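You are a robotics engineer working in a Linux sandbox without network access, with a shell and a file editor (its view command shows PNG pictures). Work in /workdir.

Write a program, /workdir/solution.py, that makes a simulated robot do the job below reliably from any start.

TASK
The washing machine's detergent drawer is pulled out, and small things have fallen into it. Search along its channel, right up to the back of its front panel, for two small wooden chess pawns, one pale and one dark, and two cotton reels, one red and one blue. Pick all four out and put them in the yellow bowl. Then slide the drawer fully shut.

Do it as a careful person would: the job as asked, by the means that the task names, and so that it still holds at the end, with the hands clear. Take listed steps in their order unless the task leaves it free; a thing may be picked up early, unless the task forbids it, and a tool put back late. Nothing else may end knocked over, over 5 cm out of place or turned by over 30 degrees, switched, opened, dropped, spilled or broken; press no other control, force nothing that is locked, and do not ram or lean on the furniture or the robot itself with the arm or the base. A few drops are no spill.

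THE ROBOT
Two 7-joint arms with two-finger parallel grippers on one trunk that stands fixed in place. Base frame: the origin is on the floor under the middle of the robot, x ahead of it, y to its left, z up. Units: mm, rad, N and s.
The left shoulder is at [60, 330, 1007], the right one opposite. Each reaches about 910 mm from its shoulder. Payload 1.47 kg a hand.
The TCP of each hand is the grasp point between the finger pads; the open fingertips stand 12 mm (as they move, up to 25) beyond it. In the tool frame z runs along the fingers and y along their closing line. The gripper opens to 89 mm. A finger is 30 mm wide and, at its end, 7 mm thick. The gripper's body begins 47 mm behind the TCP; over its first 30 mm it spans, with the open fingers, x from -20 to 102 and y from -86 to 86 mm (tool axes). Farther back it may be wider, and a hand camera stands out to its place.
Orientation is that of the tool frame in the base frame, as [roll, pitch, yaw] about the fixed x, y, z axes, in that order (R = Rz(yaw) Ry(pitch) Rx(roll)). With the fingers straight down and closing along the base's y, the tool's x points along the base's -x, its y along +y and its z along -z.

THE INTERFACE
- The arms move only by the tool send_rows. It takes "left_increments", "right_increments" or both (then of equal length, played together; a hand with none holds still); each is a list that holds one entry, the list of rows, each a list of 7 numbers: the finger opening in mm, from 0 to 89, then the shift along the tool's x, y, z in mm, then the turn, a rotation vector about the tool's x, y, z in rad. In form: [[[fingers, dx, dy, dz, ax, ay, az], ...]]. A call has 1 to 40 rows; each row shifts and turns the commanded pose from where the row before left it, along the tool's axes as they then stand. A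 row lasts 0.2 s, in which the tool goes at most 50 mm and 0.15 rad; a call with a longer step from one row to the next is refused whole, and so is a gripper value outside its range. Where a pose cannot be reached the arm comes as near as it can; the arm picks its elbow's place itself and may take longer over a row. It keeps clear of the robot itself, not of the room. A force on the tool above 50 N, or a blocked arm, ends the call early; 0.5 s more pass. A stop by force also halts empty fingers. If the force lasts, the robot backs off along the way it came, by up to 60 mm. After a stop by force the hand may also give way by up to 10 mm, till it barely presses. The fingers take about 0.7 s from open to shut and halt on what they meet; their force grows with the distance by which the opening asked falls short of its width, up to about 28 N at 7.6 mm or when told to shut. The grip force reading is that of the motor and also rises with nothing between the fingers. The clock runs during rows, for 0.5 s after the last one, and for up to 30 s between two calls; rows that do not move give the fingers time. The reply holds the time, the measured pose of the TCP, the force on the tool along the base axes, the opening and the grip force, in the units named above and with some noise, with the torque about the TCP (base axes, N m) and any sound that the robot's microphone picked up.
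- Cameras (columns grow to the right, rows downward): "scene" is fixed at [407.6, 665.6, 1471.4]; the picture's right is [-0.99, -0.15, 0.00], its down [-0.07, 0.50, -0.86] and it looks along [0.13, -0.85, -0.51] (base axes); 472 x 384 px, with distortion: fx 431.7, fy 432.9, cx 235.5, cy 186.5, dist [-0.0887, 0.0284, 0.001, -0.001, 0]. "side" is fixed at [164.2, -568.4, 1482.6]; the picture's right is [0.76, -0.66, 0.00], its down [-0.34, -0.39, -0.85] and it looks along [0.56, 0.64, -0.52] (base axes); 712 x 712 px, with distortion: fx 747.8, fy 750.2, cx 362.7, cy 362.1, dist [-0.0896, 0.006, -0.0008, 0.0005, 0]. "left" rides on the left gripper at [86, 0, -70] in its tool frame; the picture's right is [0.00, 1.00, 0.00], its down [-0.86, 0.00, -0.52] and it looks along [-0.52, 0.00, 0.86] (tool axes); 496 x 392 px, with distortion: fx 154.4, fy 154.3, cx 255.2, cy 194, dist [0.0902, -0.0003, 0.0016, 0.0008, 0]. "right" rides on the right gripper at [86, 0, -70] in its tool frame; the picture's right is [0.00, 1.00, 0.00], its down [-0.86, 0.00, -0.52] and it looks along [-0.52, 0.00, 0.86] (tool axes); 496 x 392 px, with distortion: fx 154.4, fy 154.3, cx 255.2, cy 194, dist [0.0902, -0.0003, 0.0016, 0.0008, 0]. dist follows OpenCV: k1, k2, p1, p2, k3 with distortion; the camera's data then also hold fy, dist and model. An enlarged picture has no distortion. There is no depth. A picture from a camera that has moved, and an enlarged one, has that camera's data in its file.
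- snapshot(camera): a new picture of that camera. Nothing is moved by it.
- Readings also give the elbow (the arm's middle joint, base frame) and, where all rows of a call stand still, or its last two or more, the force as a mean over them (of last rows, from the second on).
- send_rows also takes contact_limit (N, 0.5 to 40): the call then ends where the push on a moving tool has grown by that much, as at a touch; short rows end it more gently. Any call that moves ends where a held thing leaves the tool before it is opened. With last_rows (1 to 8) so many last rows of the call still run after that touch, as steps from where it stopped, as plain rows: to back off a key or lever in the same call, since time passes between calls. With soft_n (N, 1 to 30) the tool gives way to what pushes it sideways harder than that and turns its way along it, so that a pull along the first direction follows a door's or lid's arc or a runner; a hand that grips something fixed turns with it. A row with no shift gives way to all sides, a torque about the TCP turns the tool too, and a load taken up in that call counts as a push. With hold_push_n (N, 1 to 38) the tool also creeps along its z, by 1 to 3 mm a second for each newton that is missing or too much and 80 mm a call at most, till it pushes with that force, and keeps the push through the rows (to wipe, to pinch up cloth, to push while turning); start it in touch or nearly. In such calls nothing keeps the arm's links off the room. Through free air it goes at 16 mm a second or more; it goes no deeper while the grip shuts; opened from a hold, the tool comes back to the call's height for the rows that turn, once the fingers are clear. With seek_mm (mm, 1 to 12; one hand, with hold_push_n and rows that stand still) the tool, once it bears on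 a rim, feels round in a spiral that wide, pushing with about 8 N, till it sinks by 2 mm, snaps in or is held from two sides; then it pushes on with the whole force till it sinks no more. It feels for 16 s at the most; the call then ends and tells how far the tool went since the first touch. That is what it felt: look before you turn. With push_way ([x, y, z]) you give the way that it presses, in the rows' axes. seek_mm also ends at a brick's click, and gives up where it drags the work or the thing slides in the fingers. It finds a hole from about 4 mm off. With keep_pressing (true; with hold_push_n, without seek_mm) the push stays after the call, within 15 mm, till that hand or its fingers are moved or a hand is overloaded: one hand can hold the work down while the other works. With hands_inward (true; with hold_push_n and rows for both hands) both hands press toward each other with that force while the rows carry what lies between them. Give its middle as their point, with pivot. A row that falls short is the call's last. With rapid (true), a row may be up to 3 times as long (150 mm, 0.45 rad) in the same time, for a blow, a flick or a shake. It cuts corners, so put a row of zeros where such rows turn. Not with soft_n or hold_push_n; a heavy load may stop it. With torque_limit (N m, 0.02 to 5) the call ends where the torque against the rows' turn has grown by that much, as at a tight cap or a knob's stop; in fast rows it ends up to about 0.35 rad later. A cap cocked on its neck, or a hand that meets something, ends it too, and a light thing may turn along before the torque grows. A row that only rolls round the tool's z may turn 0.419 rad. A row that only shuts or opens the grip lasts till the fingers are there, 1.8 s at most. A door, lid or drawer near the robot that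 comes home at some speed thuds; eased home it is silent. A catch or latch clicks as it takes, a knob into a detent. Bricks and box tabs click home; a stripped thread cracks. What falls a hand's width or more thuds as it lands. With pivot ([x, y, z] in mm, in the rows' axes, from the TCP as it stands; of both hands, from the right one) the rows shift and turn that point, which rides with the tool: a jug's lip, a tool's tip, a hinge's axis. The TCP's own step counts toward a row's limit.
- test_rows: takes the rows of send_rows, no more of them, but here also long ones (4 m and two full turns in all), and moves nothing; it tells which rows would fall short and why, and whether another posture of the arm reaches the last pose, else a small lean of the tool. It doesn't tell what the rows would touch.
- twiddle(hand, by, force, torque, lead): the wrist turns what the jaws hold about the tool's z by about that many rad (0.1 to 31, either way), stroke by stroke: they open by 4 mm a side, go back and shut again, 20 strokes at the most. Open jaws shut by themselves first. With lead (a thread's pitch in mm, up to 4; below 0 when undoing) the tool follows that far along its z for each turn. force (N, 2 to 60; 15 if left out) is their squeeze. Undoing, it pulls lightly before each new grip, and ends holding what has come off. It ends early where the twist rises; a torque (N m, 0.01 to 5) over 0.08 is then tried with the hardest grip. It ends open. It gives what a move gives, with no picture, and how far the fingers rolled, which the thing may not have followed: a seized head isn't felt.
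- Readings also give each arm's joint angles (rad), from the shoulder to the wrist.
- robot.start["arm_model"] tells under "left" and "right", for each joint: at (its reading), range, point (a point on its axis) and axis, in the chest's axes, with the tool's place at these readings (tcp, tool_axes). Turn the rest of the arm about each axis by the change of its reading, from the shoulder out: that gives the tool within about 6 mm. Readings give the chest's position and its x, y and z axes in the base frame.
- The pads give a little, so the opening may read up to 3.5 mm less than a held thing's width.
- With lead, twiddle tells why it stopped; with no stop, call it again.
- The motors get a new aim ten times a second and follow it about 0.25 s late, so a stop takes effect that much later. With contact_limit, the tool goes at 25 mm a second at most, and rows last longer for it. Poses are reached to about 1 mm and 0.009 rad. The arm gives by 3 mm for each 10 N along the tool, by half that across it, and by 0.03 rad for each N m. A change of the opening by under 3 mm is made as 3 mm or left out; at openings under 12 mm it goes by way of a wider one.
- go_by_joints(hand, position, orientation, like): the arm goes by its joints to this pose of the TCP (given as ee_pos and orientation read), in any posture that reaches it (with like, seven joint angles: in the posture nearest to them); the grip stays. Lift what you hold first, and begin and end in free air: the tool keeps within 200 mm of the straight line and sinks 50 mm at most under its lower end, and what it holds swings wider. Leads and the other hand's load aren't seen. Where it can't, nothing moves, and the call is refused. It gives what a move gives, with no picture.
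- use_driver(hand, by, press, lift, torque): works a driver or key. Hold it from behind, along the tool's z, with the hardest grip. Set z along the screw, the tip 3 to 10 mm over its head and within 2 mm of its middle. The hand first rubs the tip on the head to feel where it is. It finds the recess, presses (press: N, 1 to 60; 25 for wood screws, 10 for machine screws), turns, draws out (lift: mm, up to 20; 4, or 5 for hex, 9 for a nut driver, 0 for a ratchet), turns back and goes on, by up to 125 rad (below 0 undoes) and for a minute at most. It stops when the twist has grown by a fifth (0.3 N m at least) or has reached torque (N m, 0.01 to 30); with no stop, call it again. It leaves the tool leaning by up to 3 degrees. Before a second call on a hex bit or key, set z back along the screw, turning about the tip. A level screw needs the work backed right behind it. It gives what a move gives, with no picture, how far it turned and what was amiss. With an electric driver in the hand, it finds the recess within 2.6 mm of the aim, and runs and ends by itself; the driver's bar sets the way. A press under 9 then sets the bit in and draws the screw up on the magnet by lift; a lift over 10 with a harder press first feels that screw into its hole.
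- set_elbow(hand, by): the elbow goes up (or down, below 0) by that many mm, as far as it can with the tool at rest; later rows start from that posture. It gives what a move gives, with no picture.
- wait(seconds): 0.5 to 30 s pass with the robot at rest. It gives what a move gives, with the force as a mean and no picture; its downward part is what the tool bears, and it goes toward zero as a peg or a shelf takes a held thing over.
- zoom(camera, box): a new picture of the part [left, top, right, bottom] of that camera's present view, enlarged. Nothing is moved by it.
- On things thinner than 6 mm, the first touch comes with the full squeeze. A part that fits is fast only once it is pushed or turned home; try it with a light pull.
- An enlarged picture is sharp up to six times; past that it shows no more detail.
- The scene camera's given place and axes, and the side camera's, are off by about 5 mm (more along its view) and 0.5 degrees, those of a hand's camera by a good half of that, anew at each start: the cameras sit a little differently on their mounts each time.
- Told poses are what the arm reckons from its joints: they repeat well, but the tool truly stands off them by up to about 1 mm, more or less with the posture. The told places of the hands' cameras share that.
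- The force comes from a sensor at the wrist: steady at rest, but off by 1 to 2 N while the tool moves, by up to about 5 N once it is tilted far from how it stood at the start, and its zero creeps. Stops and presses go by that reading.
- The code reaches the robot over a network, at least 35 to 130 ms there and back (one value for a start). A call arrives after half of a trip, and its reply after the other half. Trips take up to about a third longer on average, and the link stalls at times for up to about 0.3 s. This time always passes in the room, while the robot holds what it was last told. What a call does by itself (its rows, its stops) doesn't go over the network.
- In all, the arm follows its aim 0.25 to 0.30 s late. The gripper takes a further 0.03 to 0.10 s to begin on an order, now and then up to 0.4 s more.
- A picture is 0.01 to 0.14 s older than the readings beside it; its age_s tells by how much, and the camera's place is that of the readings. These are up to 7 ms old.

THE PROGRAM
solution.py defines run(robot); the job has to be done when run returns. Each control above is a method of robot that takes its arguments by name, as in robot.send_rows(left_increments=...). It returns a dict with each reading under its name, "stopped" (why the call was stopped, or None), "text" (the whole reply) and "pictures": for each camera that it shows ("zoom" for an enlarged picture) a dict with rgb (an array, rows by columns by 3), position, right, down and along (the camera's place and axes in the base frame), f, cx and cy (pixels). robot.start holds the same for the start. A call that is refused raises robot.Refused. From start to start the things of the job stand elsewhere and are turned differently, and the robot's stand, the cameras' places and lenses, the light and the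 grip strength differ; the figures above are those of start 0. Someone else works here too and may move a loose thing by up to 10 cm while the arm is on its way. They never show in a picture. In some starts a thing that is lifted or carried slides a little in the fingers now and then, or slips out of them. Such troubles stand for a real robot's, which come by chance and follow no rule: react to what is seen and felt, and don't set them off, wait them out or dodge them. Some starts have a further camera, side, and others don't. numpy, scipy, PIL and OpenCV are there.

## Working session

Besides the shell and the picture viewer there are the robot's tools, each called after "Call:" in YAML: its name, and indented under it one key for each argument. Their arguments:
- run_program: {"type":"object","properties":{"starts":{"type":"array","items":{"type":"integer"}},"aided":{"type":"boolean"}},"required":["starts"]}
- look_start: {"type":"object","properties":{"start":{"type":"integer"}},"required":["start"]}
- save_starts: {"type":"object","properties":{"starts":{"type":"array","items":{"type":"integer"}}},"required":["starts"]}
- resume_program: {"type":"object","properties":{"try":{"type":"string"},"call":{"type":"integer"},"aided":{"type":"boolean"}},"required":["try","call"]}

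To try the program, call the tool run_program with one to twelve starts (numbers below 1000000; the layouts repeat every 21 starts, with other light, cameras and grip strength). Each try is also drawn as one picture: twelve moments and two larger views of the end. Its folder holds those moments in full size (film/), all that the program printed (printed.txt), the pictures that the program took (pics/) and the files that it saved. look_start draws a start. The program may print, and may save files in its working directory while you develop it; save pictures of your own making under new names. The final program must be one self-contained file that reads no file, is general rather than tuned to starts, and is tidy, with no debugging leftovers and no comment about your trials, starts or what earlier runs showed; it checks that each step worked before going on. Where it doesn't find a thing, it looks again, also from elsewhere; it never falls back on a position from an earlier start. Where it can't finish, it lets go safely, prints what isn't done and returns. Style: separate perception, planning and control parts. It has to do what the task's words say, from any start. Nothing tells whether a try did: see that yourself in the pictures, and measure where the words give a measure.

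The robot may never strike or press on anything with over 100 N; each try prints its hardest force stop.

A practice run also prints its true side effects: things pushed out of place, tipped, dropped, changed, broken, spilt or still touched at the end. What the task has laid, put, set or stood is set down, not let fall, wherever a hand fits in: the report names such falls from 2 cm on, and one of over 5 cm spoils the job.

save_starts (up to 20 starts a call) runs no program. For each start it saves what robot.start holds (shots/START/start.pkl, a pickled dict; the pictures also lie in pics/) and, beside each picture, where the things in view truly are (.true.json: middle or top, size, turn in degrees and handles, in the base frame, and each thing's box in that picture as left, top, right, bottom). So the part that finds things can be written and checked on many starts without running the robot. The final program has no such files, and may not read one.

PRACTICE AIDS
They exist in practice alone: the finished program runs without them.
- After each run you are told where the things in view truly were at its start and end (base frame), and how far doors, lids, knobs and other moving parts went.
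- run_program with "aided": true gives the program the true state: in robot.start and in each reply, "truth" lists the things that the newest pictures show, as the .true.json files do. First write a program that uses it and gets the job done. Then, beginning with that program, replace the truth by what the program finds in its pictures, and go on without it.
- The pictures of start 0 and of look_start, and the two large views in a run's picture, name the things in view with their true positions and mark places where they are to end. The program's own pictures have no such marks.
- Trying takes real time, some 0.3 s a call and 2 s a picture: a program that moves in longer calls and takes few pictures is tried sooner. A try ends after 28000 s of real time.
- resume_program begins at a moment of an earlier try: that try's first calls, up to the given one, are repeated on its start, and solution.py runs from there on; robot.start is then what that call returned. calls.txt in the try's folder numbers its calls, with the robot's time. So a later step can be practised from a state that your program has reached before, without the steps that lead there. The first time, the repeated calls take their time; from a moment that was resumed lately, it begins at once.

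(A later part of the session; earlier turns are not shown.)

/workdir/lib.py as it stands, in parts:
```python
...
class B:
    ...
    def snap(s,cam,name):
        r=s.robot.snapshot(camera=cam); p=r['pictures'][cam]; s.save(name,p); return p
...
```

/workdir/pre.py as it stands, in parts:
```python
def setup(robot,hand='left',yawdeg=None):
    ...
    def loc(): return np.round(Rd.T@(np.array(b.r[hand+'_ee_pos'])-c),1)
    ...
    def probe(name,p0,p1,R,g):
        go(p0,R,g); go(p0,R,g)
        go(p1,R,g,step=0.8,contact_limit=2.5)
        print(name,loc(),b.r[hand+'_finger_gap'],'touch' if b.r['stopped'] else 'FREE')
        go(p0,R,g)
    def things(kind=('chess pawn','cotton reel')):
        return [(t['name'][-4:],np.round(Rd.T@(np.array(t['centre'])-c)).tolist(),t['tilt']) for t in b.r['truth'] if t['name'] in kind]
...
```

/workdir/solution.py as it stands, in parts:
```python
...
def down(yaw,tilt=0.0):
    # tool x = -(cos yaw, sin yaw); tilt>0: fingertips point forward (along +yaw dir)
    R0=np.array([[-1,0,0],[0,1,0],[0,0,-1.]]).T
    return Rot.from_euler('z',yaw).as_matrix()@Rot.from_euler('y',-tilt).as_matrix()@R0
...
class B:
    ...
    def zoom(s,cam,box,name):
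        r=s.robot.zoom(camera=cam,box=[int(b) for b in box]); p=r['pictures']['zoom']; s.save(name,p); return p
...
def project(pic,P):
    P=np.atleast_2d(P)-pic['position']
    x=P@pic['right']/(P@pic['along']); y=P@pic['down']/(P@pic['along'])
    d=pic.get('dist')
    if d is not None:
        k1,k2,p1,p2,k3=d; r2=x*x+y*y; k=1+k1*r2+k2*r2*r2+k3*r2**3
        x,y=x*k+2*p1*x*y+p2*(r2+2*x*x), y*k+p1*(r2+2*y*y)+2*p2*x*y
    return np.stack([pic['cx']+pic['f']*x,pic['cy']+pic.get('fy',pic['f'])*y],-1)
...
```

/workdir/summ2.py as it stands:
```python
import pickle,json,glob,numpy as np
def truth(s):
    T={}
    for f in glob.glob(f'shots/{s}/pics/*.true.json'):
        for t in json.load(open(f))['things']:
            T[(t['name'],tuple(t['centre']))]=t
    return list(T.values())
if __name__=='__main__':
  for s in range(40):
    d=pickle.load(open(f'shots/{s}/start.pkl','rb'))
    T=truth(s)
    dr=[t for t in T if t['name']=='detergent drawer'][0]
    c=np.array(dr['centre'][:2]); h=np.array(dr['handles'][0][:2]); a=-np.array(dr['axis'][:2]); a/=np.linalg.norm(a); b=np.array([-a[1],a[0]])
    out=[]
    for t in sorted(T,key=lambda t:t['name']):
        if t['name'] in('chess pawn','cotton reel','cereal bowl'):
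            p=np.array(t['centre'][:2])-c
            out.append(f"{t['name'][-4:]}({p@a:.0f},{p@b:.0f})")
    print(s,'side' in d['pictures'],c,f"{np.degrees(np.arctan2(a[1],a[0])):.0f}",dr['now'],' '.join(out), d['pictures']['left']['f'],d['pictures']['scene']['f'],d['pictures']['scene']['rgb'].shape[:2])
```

View /workdir/pics/a.png

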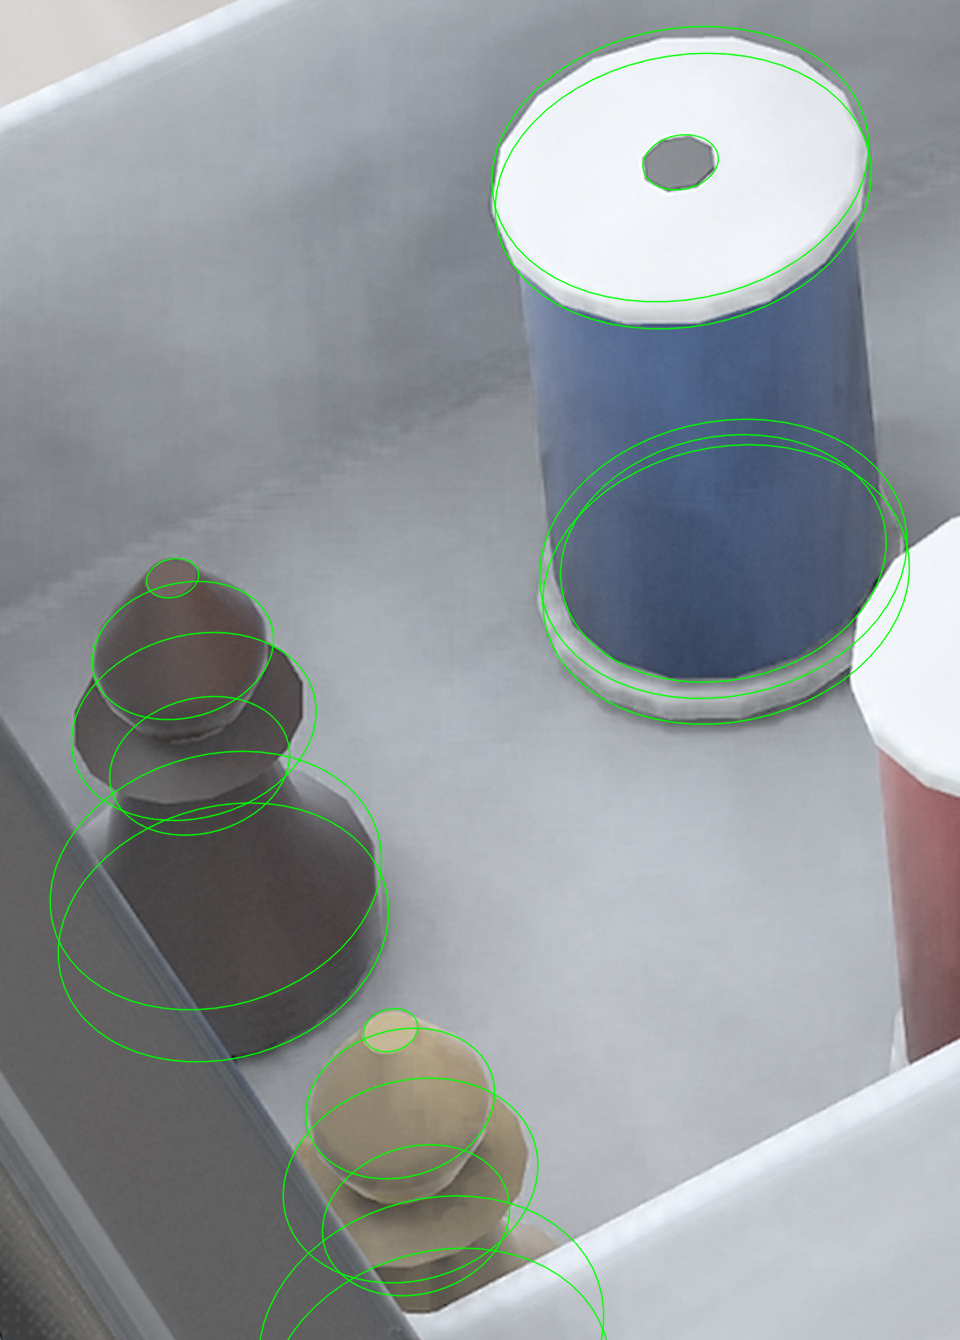

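```bash
mkdir -p /workdir/src && cd /workdir/src && cat > a_head.py <<'E'
"""Empty the washing machine's detergent drawer into the yellow bowl, then shut it.

Parts: shapes (what the things and the hand look like), perception (where they
are), planning (where the hand fits), control (moving the arm) and the job.
Units are mm, rad and N; positions are in the robot's base frame unless noted.
"""
from dataclasses import dataclass, field, replace

import cv2
import numpy as np
from scipy.optimize import least_squares, minimize
from scipy.spatial.transform import Rotation

UP = np.array([0.0, 0.0, 1.0])


class Trouble(Exception):
    """A step failed in a way that trying again does not mend."""


E
cat > b_shapes.py <<'E'
# =============================================================================
# Shapes
# =============================================================================

# The drawer, in its own frame: u runs from the back of the front panel into the
# machine, v to the left of the channel's middle line, z up from the floor.
CHANNEL_FLOOR, WALL_TOP, WALL_THICK = 760.0, 811.0, 3.0
CHANNEL_HALF, CHANNEL_END = 62.5, 168.0
PANEL_TOP, PANEL_FOOT, PANEL_THICK, PANEL_SIDES = 828.0, 744.0, 16.0, (-81.5, 86.5)
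WORKTOP, WORKTOP_UNDERSIDE = 910.0, 870.0
MACHINE_SETBACK, MACHINE_LINTEL = 6.0, 818.0   # its front, behind the worktop's edge
SHUT_SETBACK = 1.5                             # the shut panel, behind that edge

# The bowl's inside as (radius, height over its foot).
BOWL_INSIDE = np.array([(0, 8), (36, 8), (42, 13), (47, 17), (53, 22), (58, 30),
                        (62, 40), (66, 52), (68, 59), (72, 59)], float)
BOWL_RIM, BOWL_HEIGHT = 68.5, 58.5

# Pawns and reels are turned shapes, given as (height along the axis, radius).
PAWN = np.array([(0, 13), (5, 13), (8, 10.3), (21, 5.5), (24.3, 9), (26, 4.5),
                 (31, 7), (34, 6.6), (40, 2)], float)
REEL = np.array([(0, 15), (3, 15), (3.01, 13.3), (44.99, 13.3), (45, 15), (48, 15)], float)
PROFILES = {"pale pawn": PAWN, "dark pawn": PAWN, "red reel": REEL, "blue reel": REEL}

PAD_HALF, PAD_LENGTH = 15.0, 40.0


def turn(angle):
    """Rotation about the vertical."""
    c, s = np.cos(angle), np.sin(angle)
    return np.array([[c, -s, 0], [s, c, 0], [0, 0, 1]])


def bearing(vector):
    return float(np.arctan2(vector[1], vector[0]))


def level(angle):
    return np.array([np.cos(angle), np.sin(angle), 0.0])


@dataclass(frozen=True)
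class Pose:
    """A pose of the tool with its fingers' closing line level.

    The fingers point down, tipped by pitch toward the compass angle heading.
    """
    position: np.ndarray
    heading: float
    pitch: float

    @property
    def axes(self):
        c, s = np.cos(self.pitch), np.sin(self.pitch)
        return turn(self.heading) @ np.array([[-c, 0, s], [0, 1, 0], [-s, 0, -c]])

    def shifted(self, by):
        return replace(self, position=self.position + by)

    def at_height(self, z):
        return self.shifted((z - self.position[2]) * UP)


@dataclass(frozen=True)
class Drawer:
    """Where the drawer's frame lies, and the u of the worktop's edge in it."""
    origin: np.ndarray
    heading: float
    edge: float

    def to_base(self, points):
        return self.origin + np.asarray(points, float) @ turn(self.heading).T

    def to_own(self, points):
        return (np.asarray(points, float) - self.origin) @ turn(self.heading)

    def holds(self, point):
        u, v, z = self.to_own(point)
        return 0 < u < CHANNEL_END and abs(v) < CHANNEL_HALF and z < PANEL_TOP


@dataclass(frozen=True)
class Item:
    """A pawn or reel: the middle of its foot and the direction of its axis."""
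    name: str
    foot: np.ndarray
    axis: np.ndarray

    @property
    def profile(self):
        return PROFILES[self.name]

    @property
    def middle(self):
        return self.foot + self.axis * self.profile[-1, 0] / 2

    @property
    def upright(self):
        return self.axis[2] > 0.8

    def rings(self, profile, count):
        """Points on circles round the axis, one circle for each (height, radius)."""
        side = np.cross(self.axis, [1.0, 0, 0] if self.upright else UP)
        side /= np.linalg.norm(side)
        angle = np.linspace(0, 2 * np.pi, count, endpoint=False)[:, None]
        circle = np.cos(angle) * side + np.sin(angle) * np.cross(self.axis, side)
        return self.foot + profile[:, 0, None, None] * self.axis + profile[:, 1, None, None] * circle

    def surface(self, spacing):
        """Points all over the surface, the two ends included."""
        outline = np.vstack([(0, 0), self.profile, (self.profile[-1, 0], 0)])
        dense = np.vstack([line(a, b, spacing) for a, b in zip(outline, outline[1:])])
        return self.rings(dense, int(2 * np.pi * self.profile[:, 1].max() / spacing)).reshape(-1, 3)

    def moved(self, rotation, shift):
        return Item(self.name, rotation @ self.foot + shift, rotation @ self.axis)


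def line(start, end, spacing):
    start, end = np.asarray(start, float), np.asarray(end, float)
    return np.linspace(start, end, int(np.linalg.norm(end - start) / spacing) + 2)


def prism(outline, spacing):
    """Points on the edges of a solid given by two matching loops of corners."""
    near, far = np.asarray(outline, float)
    edges = [*zip(near, np.roll(near, 1, 0)), *zip(far, np.roll(far, 1, 0)), *zip(near, far)]
    return np.vstack([line(a, b, spacing) for a, b in edges])


def across_x(half_width, corners, spacing):
    return prism([[(x, y, z) for y, z in corners] for x in (-half_width, half_width)], spacing)


def across_y(half_width, corners, spacing):
    return prism([[(x, y, z) for x, z in corners] for y in (-half_width, half_width)], spacing)


def knuckle_angle(gap):
    return np.arcsin((gap / 2 - 9) / 55)


def fingertip(gap):
    """How far the fingertips stand beyond the TCP at this opening."""
    return 55 * np.cos(knuckle_angle(gap)) - 30.3


def finger_points(gap):
    """The edges of both pads and their ribs, in the tool frame."""
    y, z = gap / 2, fingertip(gap)
    pad = across_x(PAD_HALF, [(y, z), (y + 6.2, z), (y + 6.2, z - PAD_LENGTH), (y, z - PAD_LENGTH)], 2.5)
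    rib = across_x(8, [(y + 6, z - 7.5), (y + 13, z - 7.5), (y + 13, z - PAD_LENGTH)], 3)
    one = np.vstack([pad, rib])
    return np.vstack([one, one * (1, -1, 1)])


def body_points(gap):
    """The edges of the linkage, the housing and the camera, in the tool frame."""
    y, z, bend = gap / 2, fingertip(gap), knuckle_angle(gap) + 0.48
    elbow = (35 + 56 * np.sin(bend), 56 * np.cos(bend) - 91)
    link = np.vstack([
        across_x(14, [(y + 4, z - 40), (y + 17, z - 42), (y + 18, z - 50), (14, -50)], 4),
        across_x(9, [(y + 15, z - 40), (y + 32, z - 56), (y + 33, z - 64)], 4),
        across_x(6, [(y + 32, z - 56), elbow, (50, -85)], 4)])
    housing = [(-18, -47), (25, -47), (31, -80), (40, -150), (45, -240),
               (-45, -240), (-38, -150), (-26, -80)]
    return np.vstack([
        link, link * (1, -1, 1), across_y(50, housing, 8), across_y(20, housing[:4], 8),
        across_y(16, [(-56, -80), (-26, -80), (-32, -120), (-56, -120)], 6),
        across_y(13, [(73, -77), (93, -65), (107, -87), (88, -99)], 5)])


E
cat > d_plan.py <<'E'
# =============================================================================
# Planning
# =============================================================================

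class Relief:
    """The height of everything near one place. The hand always comes straight down."""

    CELL, REACH = 0.5, 150.0

    def __init__(self, around, drawer, bowl, items):
        self.drawer, self.grown = drawer, {}
        self.corner = drawer.to_own(around)[:2] - self.REACH
        steps = np.arange(0, 2 * self.REACH, self.CELL)
        u, v = np.meshgrid(self.corner[0] + steps, self.corner[1] + steps, indexing="ij")
        self.heights = furniture_height(u, v, drawer, bowl).astype(np.float32)
        for item in items:
            points = item.surface(0.35)
            np.maximum.at(self.heights, self.cells(points), points[:, 2])

    def cells(self, points):
        index = np.rint((self.drawer.to_own(points)[..., :2] - self.corner) / self.CELL)
        index = index.astype(np.int32).clip(0, len(self.heights) - 1)
        return index[..., 0], index[..., 1]

    def lowest(self, points, places, clearance):
        """For each place, the least z to which the points may be lowered there."""
        if clearance not in self.grown:
            size = 2 * round(clearance / self.CELL) + 1
            disc = cv2.getStructuringElement(cv2.MORPH_ELLIPSE, (size, size))
            self.grown[clearance] = cv2.dilate(self.heights, disc) + min(clearance, 2.0)
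        under = self.grown[clearance][self.cells(places[:, None] + points)]
        return (under - points[:, 2]).max(axis=1)

    def lowest_hand(self, axes, gap, places, clearance):
        return np.maximum(self.lowest(finger_points(gap) @ axes.T, places, clearance),
                          self.lowest(body_points(gap) @ axes.T, places, clearance + 2))


def furniture_height(u, v, drawer, bowl):
    """The height of the drawer, the worktop and the bowl at (u, v)."""
    z = np.full(np.shape(u), CHANNEL_FLOOR)
    z[(u >= 0) & (np.abs(v) <= CHANNEL_HALF + WALL_THICK)
      & ((u <= WALL_THICK) | (np.abs(v) >= CHANNEL_HALF))] = WALL_TOP
    z[(u >= -PANEL_THICK) & (u <= 0) & (v >= PANEL_SIDES[0]) & (v <= PANEL_SIDES[1])] = PANEL_TOP
    z[u >= drawer.edge] = WORKTOP
    centre = drawer.to_own(bowl)
    radius = np.hypot(u - centre[0], v - centre[1])
    return np.where(radius <= BOWL_INSIDE[-1, 0], WORKTOP + np.interp(radius, *BOWL_INSIDE.T), z)


@dataclass(frozen=True)
class Grasp:
    pose: Pose
    opening: float
    width: float
    clearance: float
    bite: float     # how far the gripped spot lies inside the pads' edges
    merit: float

    @property
    def firm(self):
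        return self.bite >= 6.0


def grip_sites(item, headings):
    """Where an item can be pinched: (spot, width, useful depth, tool headings, worth)."""
    def along(height):
        return item.foot + item.axis * height

    reel = item.profile is REEL
    if item.upright:
        if reel:
            return [(along(45), 30.0, 20.0, headings, 0.0)]
        return [(along(24.3), 18.0, 13.0, headings, 0.0), (along(32), 14.0, 6.0, headings, -1.0)]
    lie = bearing(item.axis)

    def near(offset, spread):
        turned = [lie + offset + k * np.pi + d for k in range(-2, 3) for d in (-spread, 0, spread)]
        return [h for h in turned if headings[0] <= h <= headings[-1]]

    if reel:
        return [(along(24), 28.0, 12.0, near(0, 0.12), 0.0),
                (along(12), 29.0, 12.0, near(0, 0.12), -1.0),
                (along(36), 29.0, 12.0, near(0, 0.12), -1.0),
                (along(24), 48.0, 12.0, near(np.pi / 2, 0.1), -1.0)]
    return [(along(4), 26.0, 11.0, near(0, 0.2), 0.0), (along(24.3), 18.0, 8.0, near(0, 0.2), -0.5),
            (along(20), 40.0, 8.0, near(np.pi / 2, 0.1), -3.0)]


def plan_grasps(item, relief, headings, pitches, best_heading, best_pitch):
    """Grasps that fit, the best first: deep, centred and with room round the fingers."""
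    grasps = []
    offsets = np.arange(-18, 18.1, 1.5)
    for clearance in (4.0, 3.0, 2.0, 1.5, 1.0):
        for spot, width, depth, site_headings, worth in grip_sites(item, headings):
            opening, tip = width + 2 * clearance + 1.5, fingertip(width)
            for heading in site_headings:
                for pitch in pitches:
                    axes = Pose(spot, heading, pitch).axes
                    wanted = spot - axes[:, 2] * (tip - depth) + offsets[:, None] * axes[:, 0]
                    floor = relief.lowest_hand(axes, opening, wanted, clearance) + tip - fingertip(opening)
                    places = np.column_stack([wanted[:, :2], np.maximum(wanted[:, 2], floor)])
                    x, _, z = ((spot - places) @ axes).T
                    bite = np.minimum(PAD_HALF - np.abs(x), tip - z)
                    merit = (np.minimum(bite, 9) + 0.15 * (tip - z) - 0.08 * np.abs(x) + worth
                             - 6 / clearance - 1.5 * abs(heading - best_heading)
                             - 2.5 * abs(pitch - best_pitch))
                    k = np.argmax(merit)
                    if bite[k] >= 2.5:
                        grasps.append(Grasp(Pose(places[k], heading, pitch), opening, width,
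                                            clearance, bite[k], merit[k]))
        if clearance <= 3 and any(g.bite >= 8 for g in grasps):
            break
    return sorted(grasps, key=lambda g: -g.merit)


def plan_setting_down(held, release_gap, orientation, spots, preference, relief):
    """The tool pose that rests the held item (given in the tool frame) on the best spot."""
    axes = orientation.axes
    item = held.moved(axes, np.zeros(3))
    points, places = item.surface(3.0), spots - item.middle
    rest = relief.lowest(points, places, 0.0)
    hand = relief.lowest_hand(axes, release_gap, places, 3.0)
    z = np.maximum(rest, hand)
    crowding = sum(np.minimum(relief.lowest(points, places, room) - 2 - rest, 25) for room in (3.0, 7.0))
    k = np.argmin(z + 2 * (z - rest) + 0.2 * crowding + preference)
    return replace(orientation, position=np.append(places[k, :2], z[k])), z[k] - rest[k]


def grid(centre, half_u, half_v, step, heading):
    u, v = np.meshgrid(np.arange(-half_u, half_u + 0.1, step), np.arange(-half_v, half_v + 0.1, step))
    return centre + np.column_stack([u.ravel(), v.ravel(), 0 * u.ravel()]) @ turn(heading).T


def lowest_point(orientation, gap, held=None):
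    """How far the hand, or what it holds, reaches below the TCP."""
    points = [finger_points(gap), body_points(gap)] + ([held.surface(4.0)] if held else [])
    return -(np.vstack(points) @ orientation.axes[2]).min()


E
cat > e_control.py <<'E'
# =============================================================================
# Control
# =============================================================================

class Arm:
    """One arm, moved along straight lines that start and end gently."""

    ROW_TIME, MOST_ROWS, TURN_SPEED = 0.2, 38, 0.6

    def __init__(self, robot, hand):
        self.robot, self.hand = robot, hand
        self.side = 1.0 if hand == "left" else -1.0
        self.shoulder = (np.array(robot.start["chest position"])
                         + robot.start["arm_model"][hand]["point"][0])
        self.heading = 0.0
        self.take(robot.start)
        self.asked_gap = min(self.gap, 89.0)

    def take(self, reply):
        self.position = np.array(reply[f"{self.hand}_ee_pos"], float)
        self.axes = Rotation.from_euler("xyz", reply[f"{self.hand}_orientation"]).as_matrix()
        self.gap = reply[f"{self.hand}_finger_gap"]
        self.force = np.array(reply[f"{self.hand}_contact_force"], float)
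        change = bearing(self.axes[:, 1]) - np.pi / 2 - self.heading
        self.heading += (change + np.pi) % (2 * np.pi) - np.pi
        return reply.get("stopped")

    @property
    def pose(self):
        pitch = np.arctan2(self.axes[:, 2] @ level(self.heading), -self.axes[2, 2])
        return Pose(self.position, self.heading, float(pitch))

    def rows_through(self, poses):
        rows, position, axes = [], self.position, self.axes
        for pose in poses:
            rows.append([float(self.asked_gap), *((pose.position - position) @ axes).tolist(),
                         *Rotation.from_matrix(axes.T @ pose.axes).as_rotvec().tolist()])
            position, axes = pose.position, pose.axes
        return rows

    def send(self, rows, **limits):
        return self.take(self.robot.send_rows(**{f"{self.hand}_increments": [rows]}, **limits))

    def still(self, count):
        return [[float(self.asked_gap), 0, 0, 0, 0, 0, 0]] * count

    @staticmethod
    def between(start, end, shares):
        return [Pose(start.position + s * (end.position - start.position),
                     start.heading + s * (end.heading - start.heading),
                     start.pitch + s * (end.pitch - start.pitch)) for s in shares]

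    def reaches(self, *poses):
        """Whether the arm can go through these poses from where it is."""
        stops = [self.pose, *poses]
        path = [p for a, b in zip(stops, stops[1:]) for p in self.between(a, b, (0.25, 0.5, 0.75, 1))]
        reply = self.robot.test_rows(**{f"{self.hand}_increments": [self.rows_through(path)]})
        return "fall short" not in reply["text"]

    def move(self, goal, speed=200.0, touch=None):
        """Go straight to the goal. Returns why the move was stopped, or None."""
        start = self.pose
        swing = np.hypot(goal.heading - start.heading, goal.pitch - start.pitch)
        seconds = max(np.linalg.norm(goal.position - start.position) / speed, swing / self.TURN_SPEED)
        count = int((1.0 if touch else 1.5) * seconds / self.ROW_TIME) + 1
        s = np.arange(1, count + 1) / count
        rows = self.rows_through(self.between(start, goal, s if touch else s * s * (3 - 2 * s)))
        limits = {"contact_limit": touch} if touch else {}
        for first in range(0, count, self.MOST_ROWS):
            last = first + self.MOST_ROWS >= count
            stopped = self.send(rows[first:first + self.MOST_ROWS] + self.still(2 * last), **limits)
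            if stopped:
                return stopped
        return None

    def go(self, goal, speed=200.0, within=3.0):
        """Move through free air and correct what is left over. Returns whether it got there."""
        for _ in range(3):
            if self.move(goal, speed):
                return False
            askew = Rotation.from_matrix(self.axes.T @ goal.axes).magnitude()
            if np.linalg.norm(goal.position - self.position) < within and askew < 0.012 * within + 0.004:
                return True
        return bool(np.linalg.norm(goal.position - self.position) < 2 * within + 1 and askew < 0.06)

    def grip(self, gap):
        self.asked_gap = gap
        self.send(self.still(4))

    def settle(self):
        self.take(self.robot.wait(seconds=0.5))


E
cat > t_job.py <<'E'
import pickle, time
TRAVEL = WORKTOP + BOWL_HEIGHT + 20

class Job:
    def __init__(s, robot):
        s.robot = robot; s.n = 0
        T = robot.start['truth']; s.T = T
        dr = [t for t in T if t['name'] == 'detergent drawer'][0]
        a = -np.array(dr['axis']); c = np.array(dr['centre']); c[2] = 0
        hd = bearing(a)
        s.drawer = Drawer(c + turn(hd) @ [-31, -2.3, 0], hd, 112.5)
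        s.upd(robot.start)
        arms = [Arm(robot, h) for h in ('left', 'right')]
        arms.sort(key=lambda a: np.linalg.norm((s.bowl - a.shoulder)[:2]) + 0.3 * np.linalg.norm((s.drawer.origin - a.shoulder)[:2]))
        s.arm, s.idle = arms
        print('arm', s.arm.hand)
    def upd(s, r):
        T = r['truth']; s.T = T
        for t in T:
            if t['name'] == 'cereal bowl': s.bowl = np.array([*t['centre'][:2], WORKTOP])
        s.items = []
        for t in T:
            if t['name'] in ('chess pawn', 'cotton reel'):
                nm = 'pale pawn' if 'pawn' in t['name'] else 'red reel'
                ax = UP if t['tilt'] < 30 else level(np.radians(t['yaw']))
                s.items.append(Item(nm, np.array(t['centre']) - ax * PROFILES[nm][-1, 0] / 2, ax))
    def show(s):
        print('   ', [(t['name'][-4:], np.round(s.drawer.to_own(t['centre'])).tolist(), t['tilt']) for t in s.T if t['name'] in ('chess pawn', 'cotton reel', 'cereal bowl')])
    def pic(s, tag, target, half):
        a = s.arm; base = s.robot.start['pictures'][a.hand]
        cam = a.position + a.axes @ [86, 0, -70]
        d = (target - cam) @ a.axes
        al = d @ [-.5175, 0, .8557]; x = d[1] / al; y = d @ [-.8557, 0, -.5175] / al
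        k = 1 + 0.09 * (x * x + y * y); u = 255 + 154.4 * x * k; v = 194 + 154.4 * y * k
        w = 154.4 * half / al; h = w * 392 / 496
        u = np.clip(u, w, 495 - w); v = np.clip(v, h, 391 - h)
        r = s.robot.zoom(camera=a.hand, box=[int(u - w), int(v - h), int(u + w), int(v + h)])
        s.save(tag, r, 'zoom')
    def save(s, tag, r, key):
        a = s.arm; s.upd(r)
        pickle.dump({'pic': r['pictures'][key], 'truth': r['truth'], 'position': a.position, 'axes': a.axes, 'gap': a.gap, 'hand': a.hand, 'keys': list(r)}, open(f'{s.n:02d}_{tag}.pkl', 'wb')); s.n += 1
    def view_pose(s, cam, heading, pitch):
        sd = s.arm.side
        o = Pose(s.drawer.to_base([cam[0], cam[1] * sd, cam[2]]), s.drawer.heading + heading * sd, pitch)
        return o.shifted(-o.axes @ [86, 0, -70])
    def go(s, p, **k):
        ok = s.arm.go(p, **k)
        if not ok: print('  NOT THERE', np.round(p.position - s.arm.position, 1), round(p.heading - s.arm.heading, 2), s.arm.gap)
        return ok
    def look_tray(s):
        for i, (cam, h, p) in enumerate((((20, -80, 1085), 0.5, 0), ((20, 80, 1085), -0.1, 0))):
            s.go(s.view_pose(cam, h, p)); s.pic('tray', s.drawer.to_base([60, 0, 790]), 115)
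    def run(s):
        a, d = s.arm, s.drawer
        i = s.idle
        i.go(Pose(np.array([*(i.shoulder[:2] + [230, 50 * i.side]), 1280]), 0.6 * i.side, 0))
        for cam, h, p in (((-90, 0, 1060), 0, 0.45), ((0, 0, 1180), 0.1, -0.2), ((50, -130, 1085), 1.5, 0)):
            s.go(s.view_pose(cam, h, p)); s.pic('cal', d.to_base([70, 0, 810]), 220)
        s.go(s.view_pose((0, 90, 1085), -0.5, 0)); s.pic('cal', d.to_base([70, 0, 810]), 220)
        for n in range(8):
            s.look_tray(); s.show()
            todo = [it for it in s.items if d.holds(it.middle) and it.upright]
            if not todo: break
            t0 = time.time()
            plans = []
            for it in todo:
                rel = Relief(it.middle, d, s.bowl, s.items)
                g = plan_grasps(it, rel, d.heading + np.radians(np.arange(-90, 91, 7.5)), np.radians(np.arange(-10, 46, 5)), d.heading, 0.3)
                print('  ', it.name, np.round(d.to_own(it.middle)), *[f'h{np.degrees(q.pose.heading-d.heading):.0f} p{np.degrees(q.pose.pitch):.0f} c{q.clearance} w{q.width} b{q.bite:.1f} m{q.merit:.1f}' for q in g[:1]])
                if g: plans.append((g[0].merit, it, g))
            print('  plan time', time.time() - t0)
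            if not plans: break
            _, it, gs = max(plans, key=lambda p: p[0])
            for g in gs[:12]:
                top = g.pose.at_height(TRAVEL + lowest_point(g.pose, g.opening))
                if a.reaches(top, g.pose): break
                print('  unreachable')
            a.asked_gap = g.opening
            s.go(top); s.go(g.pose.shifted(50 * UP), within=0.5)
            st = a.move(g.pose, speed=20, touch=5)
            print('  down', st, np.round(a.position - g.pose.position, 1), a.gap, a.force)
            a.grip(0); print('  grip', a.gap, a.force)
            if not g.width - 5 < a.gap < g.width + 3:
                a.grip(g.opening); s.go(top); continue
            held = it.moved(a.axes.T, -a.axes.T @ a.position)
            carry = g.pose.at_height(TRAVEL + lowest_point(g.pose, g.width, held))
            st = a.move(carry, speed=120); print('  lift', st, a.gap)
            if st or a.gap < 5: a.grip(40); s.go(carry); continue
            az = bearing(s.bowl - a.shoulder)
            for pitch in np.arange(g.pose.pitch, 1.1, 0.08):
                o = Pose(s.bowl, az + 0.35 * a.side, pitch)
                far = o.shifted(level(az) * 45)
                hz = TRAVEL + lowest_point(o, g.width, held)
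                if a.reaches(far.at_height(hz), far.at_height(hz - 70)): break
            hover = o.at_height(hz).shifted(-o.axes @ held.middle * [1, 1, 0])
            st = a.move(hover, speed=150); print('  carry', round(pitch, 2), st, a.gap, np.round(a.position - hover.position, 1))
            s.pic('hover', s.bowl + 35 * UP, 130); s.show()
            if st or a.gap < 5: a.grip(40); s.go(hover); continue
            others = [q for q in s.items if q.middle[2] < 965]
            rel = Relief(s.bowl, d, s.bowl, others)
            spots = grid(s.bowl, 42, 42, 3, az)
            r = np.linalg.norm((spots - s.bowl)[:, :2], axis=1)
            pose, fall = plan_setting_down(held, g.width + 8, o, spots, 0.3 * np.abs(r - 25) - 0.1 * (spots - s.bowl) @ level(az), rel)
            s.go(pose.at_height(hz), within=1.5)
            st = a.move(pose.shifted(-3 * UP), speed=20, touch=3)
            print('  set', round(fall, 1), st and st[:40], np.round(a.position - pose.position, 1), a.gap, a.force)
            a.grip(g.width + 8)
            s.go(a.pose.at_height(hz))
            for side in (1, -1):
                s.go(hover.at_height(1130).shifted(-level(az) * 50 + side * 50 * level(az + np.pi / 2))); s.pic('bowl', s.bowl + 35 * UP, 110)
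            s.show()
            s.go(s.view_pose((20, -80, 1085), 0.5, 0))
        a.grip(0)
        o = Pose(d.to_base([-60, 0, TRAVEL + 30]), d.heading, 0.5)
        print('shut reach', a.reaches(o, o.at_height(820), replace(o, position=d.to_base([95, 0, 820]))))
        s.go(o); s.go(o.at_height(820))
        print(a.move(replace(o, position=d.to_base([80, 0, 820])), speed=25, touch=38), a.force)
        print(a.move(replace(o, position=d.to_base([96, 0, 820])), speed=5, touch=20), a.force, d.to_own(a.position))
        s.go(replace(o, position=d.to_base([50, 0, 830]))); s.go(replace(o, position=d.to_base([20, 0, 1030])))
        s.pic('shut', d.to_base([110, 0, 810]), 160)

def run(robot):
    Job(robot).run()
E
cat a_head.py b_shapes.py d_plan.py e_control.py t_job.py > ../solution.py
cd ..; cat > tplan.py <<'E'
exec(open('solution.py').read())
from summ2 import truth
import time
for s in (0,2,3,8,11,13,14,18,19,1):
    T=truth(s)
    dr=[t for t in T if t['name']=='detergent drawer'][0]
    c=np.array(dr['centre']);c[2]=0;hd=bearing(-np.array(dr['axis']))
    d=Drawer(c+turn(hd)@[-31,-2.3,0],hd,112.5)
    items=[Item('pale pawn' if 'pawn' in t['name'] else 'red reel',np.array([*t['centre'][:2],760.]),UP) for t in T if t['name'] in('chess pawn','cotton reel')]
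    bowl=[np.array(t['centre']) for t in T if 'bowl' in t['name']][0]
    print(s)
    for it in items:
      for its in (items,[it]):
        t0=time.time()
        rel=Relief(it.middle,d,bowl,its)
        g=plan_grasps(it,rel,d.heading+np.radians(np.arange(-90,91,7.5)),np.radians(np.arange(-10,46,5)),d.heading,0.3)
        print('  ',it.name,np.round(d.to_own(it.middle)),*[f'h{np.degrees(q.pose.heading-d.heading):.0f} p{np.degrees(q.pose.pitch):.0f} c{q.clearance} w{q.width} b{q.bite:.1f} m{q.merit:.1f}' for q in g[:1]],f'{time.time()-t0:.1f}s',end='')
      print()
E
python3 tplan.py
```

```text
0
   pale pawn [ 19. -29. 780.] h0 p0 c4.0 w18.0 b11.3 m8.2 3.2s   pale pawn [ 19. -29. 780.] h0 p0 c4.0 w18.0 b11.3 m8.2 3.1s
   pale pawn [ 25.  21. 780.] h0 p5 c4.0 w18.0 b12.9 m8.8 3.1s   pale pawn [ 25.  21. 780.] h0 p5 c4.0 w18.0 b12.9 m8.8 3.1s
   red reel [ 75. -30. 784.] h-38 p15 c3.0 w30.0 b9.0 m8.4 1.6s   red reel [ 75. -30. 784.] h-38 p15 c3.0 w30.0 b9.0 m8.4 1.6s
   red reel [ 75.  30. 784.] h38 p15 c3.0 w30.0 b9.0 m8.4 1.7s   red reel [ 75.  30. 784.] h38 p15 c3.0 w30.0 b9.0 m8.4 1.6s
2
   pale pawn [ 32. -26. 780.] h0 p15 c4.0 w18.0 b10.6 m8.9 3.1s   pale pawn [ 32. -26. 780.] h0 p15 c4.0 w18.0 b10.6 m8.9 3.0s
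   pale pawn [ 32.  24. 780.] h0 p15 c4.0 w18.0 b12.1 m9.1 3.1s   pale pawn [ 32.  24. 780.] h0 p15 c4.0 w18.0 b12.1 m9.1 3.0s
   red reel [ 75. -31. 784.] h-38 p15 c3.0 w30.0 b9.0 m8.4 1.5s   red reel [ 75. -31. 784.] h-38 p15 c3.0 w30.0 b9.0 m8.4 1.6s
   red reel [ 76.  29. 784.] h30 p15 c3.0 w30.0 b9.0 m8.6 1.7s   red reel [ 76.  29. 784.] h30 p15 c3.0 w30.0 b9.0 m8.6 1.6s
3
   pale pawn [ 32. -25. 780.] h0 p15 c4.0 w18.0 b11.3 m9.1 3.1s   pale pawn [ 32. -25. 780.] h0 p15 c4.0 w18.0 b11.3 m9.1 3.1s
   pale pawn [ 19.  44. 780.] h-38 p-10 c2.0 w14.0 b4.7 m-1.6 8.1s   pale pawn [ 19.  44. 780.] h-38 p-10 c2.0 w14.0 b4.7 m-1.6 8.2s
   red reel [ 75. -30. 784.] h-38 p15 c3.0 w30.0 b9.0 m8.4 1.7s   red reel [ 75. -30. 784.] h-38 p15 c3.0 w30.0 b9.0 m8.4 1.7s
   red reel [ 86.  37. 784.] h38 p25 c1.5 w30.0 b3.4 m-0.9 4.4s   red reel [ 86.  37. 784.] h38 p25 c1.5 w30.0 b3.4 m-0.9 4.1s
8
   pale pawn [ 18. -47. 780.] h38 p-10 c1.0 w14.0 b3.1 m-6.2 7.7s   pale pawn [ 18. -47. 780.] h38 p-10 c1.0 w14.0 b3.1 m-6.2 7.5s
   pale pawn [ 22.  47. 780.] h-53 p-5 c2.0 w14.0 b3.7 m-2.9 7.8s   pale pawn [ 22.  47. 780.] h-53 p-5 c2.0 w14.0 b3.7 m-2.9 8.5s
   red reel [ 75. -30. 784.] h-38 p15 c3.0 w30.0 b9.0 m8.4 1.8s   red reel [ 75. -30. 784.] h-38 p15 c3.0 w30.0 b9.0 m8.4 1.8s
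   red reel [ 75.  30. 784.] h38 p15 c3.0 w30.0 b9.0 m8.4 1.8s   red reel [ 75.  30. 784.] h38 p15 c3.0 w30.0 b9.0 m8.4 1.7s
11
   pale pawn [ 20. -45. 780.] h45 p-10 c2.0 w14.0 b4.1 m-2.5 8.2s   pale pawn [ 20. -45. 780.] h45 p-10 c2.0 w14.0 b4.1 m-2.5 8.3s
   pale pawn [ 33.  25. 780.] h0 p10 c4.0 w18.0 b12.0 m9.0 3.3s   pale pawn [ 33.  25. 780.] h0 p10 c4.0 w18.0 b12.0 m9.0 3.2s
   red reel [ 88. -21. 784.] h0 p25 c3.0 w30.0 b13.5 m9.5 1.6s   red reel [ 88. -21. 784.] h0 p25 c4.0 w30.0 b12.0 m9.9 1.6s
   red reel [ 76.  30. 784.] h-38 p25 c3.0 w30.0 b10.9 m7.5 1.6s   red reel [ 76.  30. 784.] h38 p15 c3.0 w30.0 b9.0 m8.4 1.6s
13
   pale pawn [ 32. -25. 780.] h0 p15 c4.0 w18.0 b12.1 m9.1 3.2s   pale pawn [ 32. -25. 780.] h0 p15 c4.0 w18.0 b12.1 m9.1 3.2s
   pale pawn [ 45.  43. 780.] h-60 p0 c2.0 w18.0 b9.0 m4.9 4.7s   pale pawn [ 45.  43. 780.] h-60 p0 c2.0 w18.0 b9.0 m4.9 4.6s
   red reel [ 75. -30. 784.] h-38 p15 c3.0 w30.0 b9.0 m8.4 1.6s   red reel [ 75. -30. 784.] h-38 p15 c3.0 w30.0 b9.0 m8.4 1.5s
   red reel [ 91.  24. 784.] h0 p25 c4.0 w30.0 b10.5 m9.8 1.5s   red reel [ 91.  24. 784.] h0 p25 c4.0 w30.0 b10.5 m9.8 1.5s
14
   pale pawn [ 19. -46. 780.] h38 p-5 c1.5 w14.0 b3.0 m-4.0 7.9s   pale pawn [ 19. -46. 780.] h38 p-5 c1.5 w14.0 b3.0 m-4.0 8.0s
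   pale pawn [ 30.  41. 780.] h-38 p0 c1.5 w18.0 b7.5 m2.7 7.9s   pale pawn [ 30.  41. 780.] h-45 p-5 c2.0 w18.0 b7.6 m3.1 7.9s
   red reel [ 75. -30. 784.] h-38 p15 c3.0 w30.0 b9.0 m8.4 1.6s   red reel [ 75. -30. 784.] h-38 p15 c3.0 w30.0 b9.0 m8.4 1.6s
   red reel [ 74.  30. 784.] h38 p15 c3.0 w30.0 b10.5 m8.6 1.6s   red reel [ 74.  30. 784.] h38 p15 c3.0 w30.0 b10.5 m8.6 1.6s
18
   pale pawn [ 32. -25. 780.] h0 p15 c4.0 w18.0 b12.1 m9.1 3.3s   pale pawn [ 32. -25. 780.] h0 p15 c4.0 w18.0 b12.1 m9.1 3.1s
   pale pawn [ 31.  25. 780.] h0 p10 c4.0 w18.0 b12.0 m9.0 3.2s   pale pawn [ 31.  25. 780.] h0 p10 c4.0 w18.0 b12.0 m9.0 3.2s
   red reel [ 82. -45. 784.] 4.1s   red reel [ 82. -45. 784.] 4.0s
   red reel [ 75.  31. 784.] h38 p15 c3.0 w30.0 b9.0 m8.4 1.6s   red reel [ 75.  31. 784.] h38 p15 c3.0 w30.0 b9.0 m8.4 1.6s
19
   pale pawn [ 32. -25. 780.] h0 p15 c4.0 w18.0 b12.1 m9.1 3.2s   pale pawn [ 32. -25. 780.] h0 p15 c4.0 w18.0 b12.1 m9.1 3.2s
   pale pawn [ 21.  46. 780.] h-45 p-5 c1.5 w14.0 b4.2 m-3.2 7.7s   pale pawn [ 21.  46. 780.] h-45 p-5 c1.5 w14.0 b4.2 m-3.2 7.9s
   red reel [ 76. -30. 784.] h-38 p15 c3.0 w30.0 b9.0 m8.4 1.6s   red reel [ 76. -30. 784.] h-38 p15 c3.0 w30.0 b9.0 m8.4 1.6s
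   red reel [ 75.  30. 784.] h38 p15 c3.0 w30.0 b9.0 m8.4 1.7s   red reel [ 75.  30. 784.] h38 p15 c3.0 w30.0 b9.0 m8.4 1.7s
1
   pale pawn [ 32. -25. 780.] h0 p15 c4.0 w18.0 b12.1 m9.1 3.5s   pale pawn [ 32. -25. 780.] h0 p15 c4.0 w18.0 b12.1 m9.1 3.3s
   pale pawn [ 31.  48. 780.] h-68 p0 c2.0 w14.0 b5.1 m-1.4 8.0s   pale pawn [ 31.  48. 780.] h-68 p0 c2.0 w14.0 b5.1 m-1.4 7.7s
   red reel [ 74. -30. 784.] h-38 p15 c3.0 w30.0 b10.5 m8.6 1.7s   red reel [ 74. -30. 784.] h-38 p15 c3.0 w30.0 b10.5 m8.6 1.7s
   red reel [ 75.  30. 784.] h38 p15 c3.0 w30.0 b9.0 m8.4 1.7s   red reel [ 75.  30. 784.] h38 p15 c3.0 w30.0 b9.0 m8.4 1.6s
```

```bash
cd /workdir; cat > body.py <<'E'
def run(robot):
    setup(robot,'left',-1.8)
    b.go('right',[280,-380,1280],down(-0.6))
    def pos(kind,near):
        b.snap('side','x'); b.r=robot.wait(seconds=0.5)
        return min((np.array(t[1]) for t in things() if t[0]==kind),key=lambda p:np.linalg.norm(p[:2]-near))
    def drag(kind,near,d,L,off,pitch,head,extra):
        p=pos(kind,near); top=808 if kind=='reel' else 800
        d=np.array([*d,0.]); d/=np.linalg.norm(d)
        R=down(yaw+head,pitch)
        corner=Rd.T@R@np.array([15 if pitch>0 else 0,0,24.3])
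        q=np.array([p[0],p[1],top])-d*off-corner
        go(q+[0,0,110],R,0); go(q+[0,0,8],R,0); go(q+[0,0,8],R,0)
        go(q-[0,0,6],R,0,step=0.8,contact_limit=2)
        l=loc(); print('touch',np.round(l-q,1),b.r['stopped'] is not None)
        l=l-[0,0,extra]; go(l,R,0,step=1); print('  f',b.r['left_contact_force'])
        for k in (1,2,3):
            go(l+d*L*k/3,R,0,step=1.5); f=b.r['left_contact_force']; b.snap('side','x'); b.r=robot.wait(seconds=0.5); print('  ',np.round(loc()-l,1),f,b.r['left_mean force'],[t for t in things() if t[0]==kind])
        go(loc()+[0,0,110],R,0); print('  end',pos(kind,near),things())
    go((0,0,1000),down(yaw),0)
    drag('reel',(51,-47),(-1,1.5),15,7,0.5,0,1.0)
    drag('reel',(44,28),(-1,0),9,0,0.5,0,1.0)
    drag('pawn',(1,-27),(0,1),9,0,0,0,0.7)
E
cat lib.py pre.py body.py > solution.py
```

```text
(no output)
```

Call:
run_program:
  starts: [18]
  aided: true

```text
start 18: the program crashed; ended at 9 s after 8 calls; force stops 2, the hardest at 77 N; side effects: none; picture: runs/008_start18/film.png
truly, at the start (base frame, mm): chess pawn middle [395.0, -50.0, 780.0], turned -92.0 degrees; cereal bowl middle [702.0, -82.0, 940.0], turned -126.0 degrees; chess pawn middle [396.0, 0.0, 780.0], turned -92.0 degrees; cotton reel middle [445.0, -72.0, 784.0], turned 142.0 degrees; cotton reel middle [440.0, 4.0, 784.0], turned -92.0 degrees; detergent drawer middle [395.0, -23.0, 780.0], slid to 130.0 (shut 0.0, open 130.0)
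truly, at the end (base frame, mm): chess pawn middle [395.0, -50.0, 780.0], turned -92.0 degrees; cereal bowl middle [702.0, -82.0, 940.0], turned -126.0 degrees; chess pawn middle [396.0, 0.0, 780.0], turned -92.0 degrees; cotton reel middle [445.0, -72.0, 784.0], turned 142.0 degrees; cotton reel middle [440.0, 4.0, 784.0], turned -92.0 degrees; detergent drawer middle [395.0, -23.0, 780.0], slid to 130.0 (shut 0.0, open 130.0); washing machine delay button middle [469.0, -215.0, 752.0], slid to -0.0 (shut 0.0, open 2.0); washing machine speed button middle [468.0, -280.0, 752.0], slid to -0.0 (shut 0.0, open 2.0); washing machine programme dial middle [456.0, -457.0, 776.0], turned to 0.0 degrees (shut 0.0, open 315.0)
truly, parts that move: detergent drawer slides from 0 (shut) to 130 (open) mm: 130 at the start, 130 to 130 on the way, 130 at the end; washing machine delay button slides from 0 (shut) to 2 (open) mm: -0 at the start, -0 to -0 on the way, -0 at the end; washing machine speed button slides from 0 (shut) to 2 (open) mm: -0 at the start, -0 to -0 on the way, -0 at the end; washing machine start button slides from 0 (shut) to 2 (open) mm: -0 at the start, -0 to -0 on the way, -0 at the end; washing machine programme dial turns from 0 (shut) to 315 (open) degrees: 0 at the start, 0 to 0 on the way, 0 at the end
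go right [ 280 -380 1280] -> [279.8, -379.8, 1279.5] [3.14, -0.002, 2.539] [0.2, 0.4, 0.1] 88.8 None []
STOP [ 57.39659921 -52.82435206 844.51663933] stopped in row 3 (left hand): the force on the tool passed its limit at 77 N (the readings are from after the stop); the commanded pose is now the measured one
STOP [ 57.39659921 -52.82435206 844.51663933] stopped in row 2 (left hand): the force on the tool passed its limit at 63 N (the readings are from after the stop); the commanded pose is now the measured one
Traceback (most recent call last):
  File "solution.py", line 81, in run
    drag('reel',(51,-47),(-1,1.5),15,7,0.5,0,1.0)
    ~~~~^^^^^^^^^^^^^^^^^^^^^^^^^^^^^^^^^^^^^^^^^
  File "solution.py", line 74, in drag
    go(q-[0,0,6],R,0,step=0.8,contact_limit=2)
    ~~^^^^^^^^^^^^^^^^^^^^^^^^^^^^^^^^^^^^^^^^
  File "solution.py", line 50, in go
    b.r=robot.send_rows(**{hand+'_increments':[rows_to(p0,R0,W(*p),R,b.g[hand],st)]},**k)
        ~~~~~~~~~~~~~~~^^^^^^^^^^^^^^^^^^^^^^^^^^^^^^^^^^^^^^^^^^^^^^^^^^^^^^^^^^^^^^^^^^
Refused: the rows must be a list of 1 to 40 entries
```

```bash
cd /workdir; python3 - <<'E'
s=open('body.py').read()
s=s.replace("def drag(kind,near,d,L,off,pitch,head,extra):","def drag(kind,near,d,L,off,pitch,head,extra,g=0):")
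s=s.replace("go(q+[0,0,110],R,0); go(q+[0,0,8],R,0); go(q+[0,0,8],R,0)","go(q+[0,0,130],R,g); go(q+[0,0,8],R,g,step=5,contact_limit=5); print('pre',b.r['stopped']); go(q+[0,0,8],R,g)")
s=s.replace("R,0,step=0.8","R,g,step=0.8").replace("R,0,step=1","R,g,step=1").replace("go(loc()+[0,0,110],R,0)","go(loc()+[0,0,130],R,g)")
s=s[:s.index("    drag('reel',(51")]+"""    drag('reel',(51,-47),(0,1),15,0,0.45,0,1.0,12)
    drag('reel',(44,28),(-1,0),9,0,0.45,0,1.0,12)
    drag('pawn',(1,-27),(0,1),9,0,0,0,0.7)
"""
open('body.py','w').write(s)
E
cat lib.py pre.py body.py > solution.py
```

```text
(no output)
```

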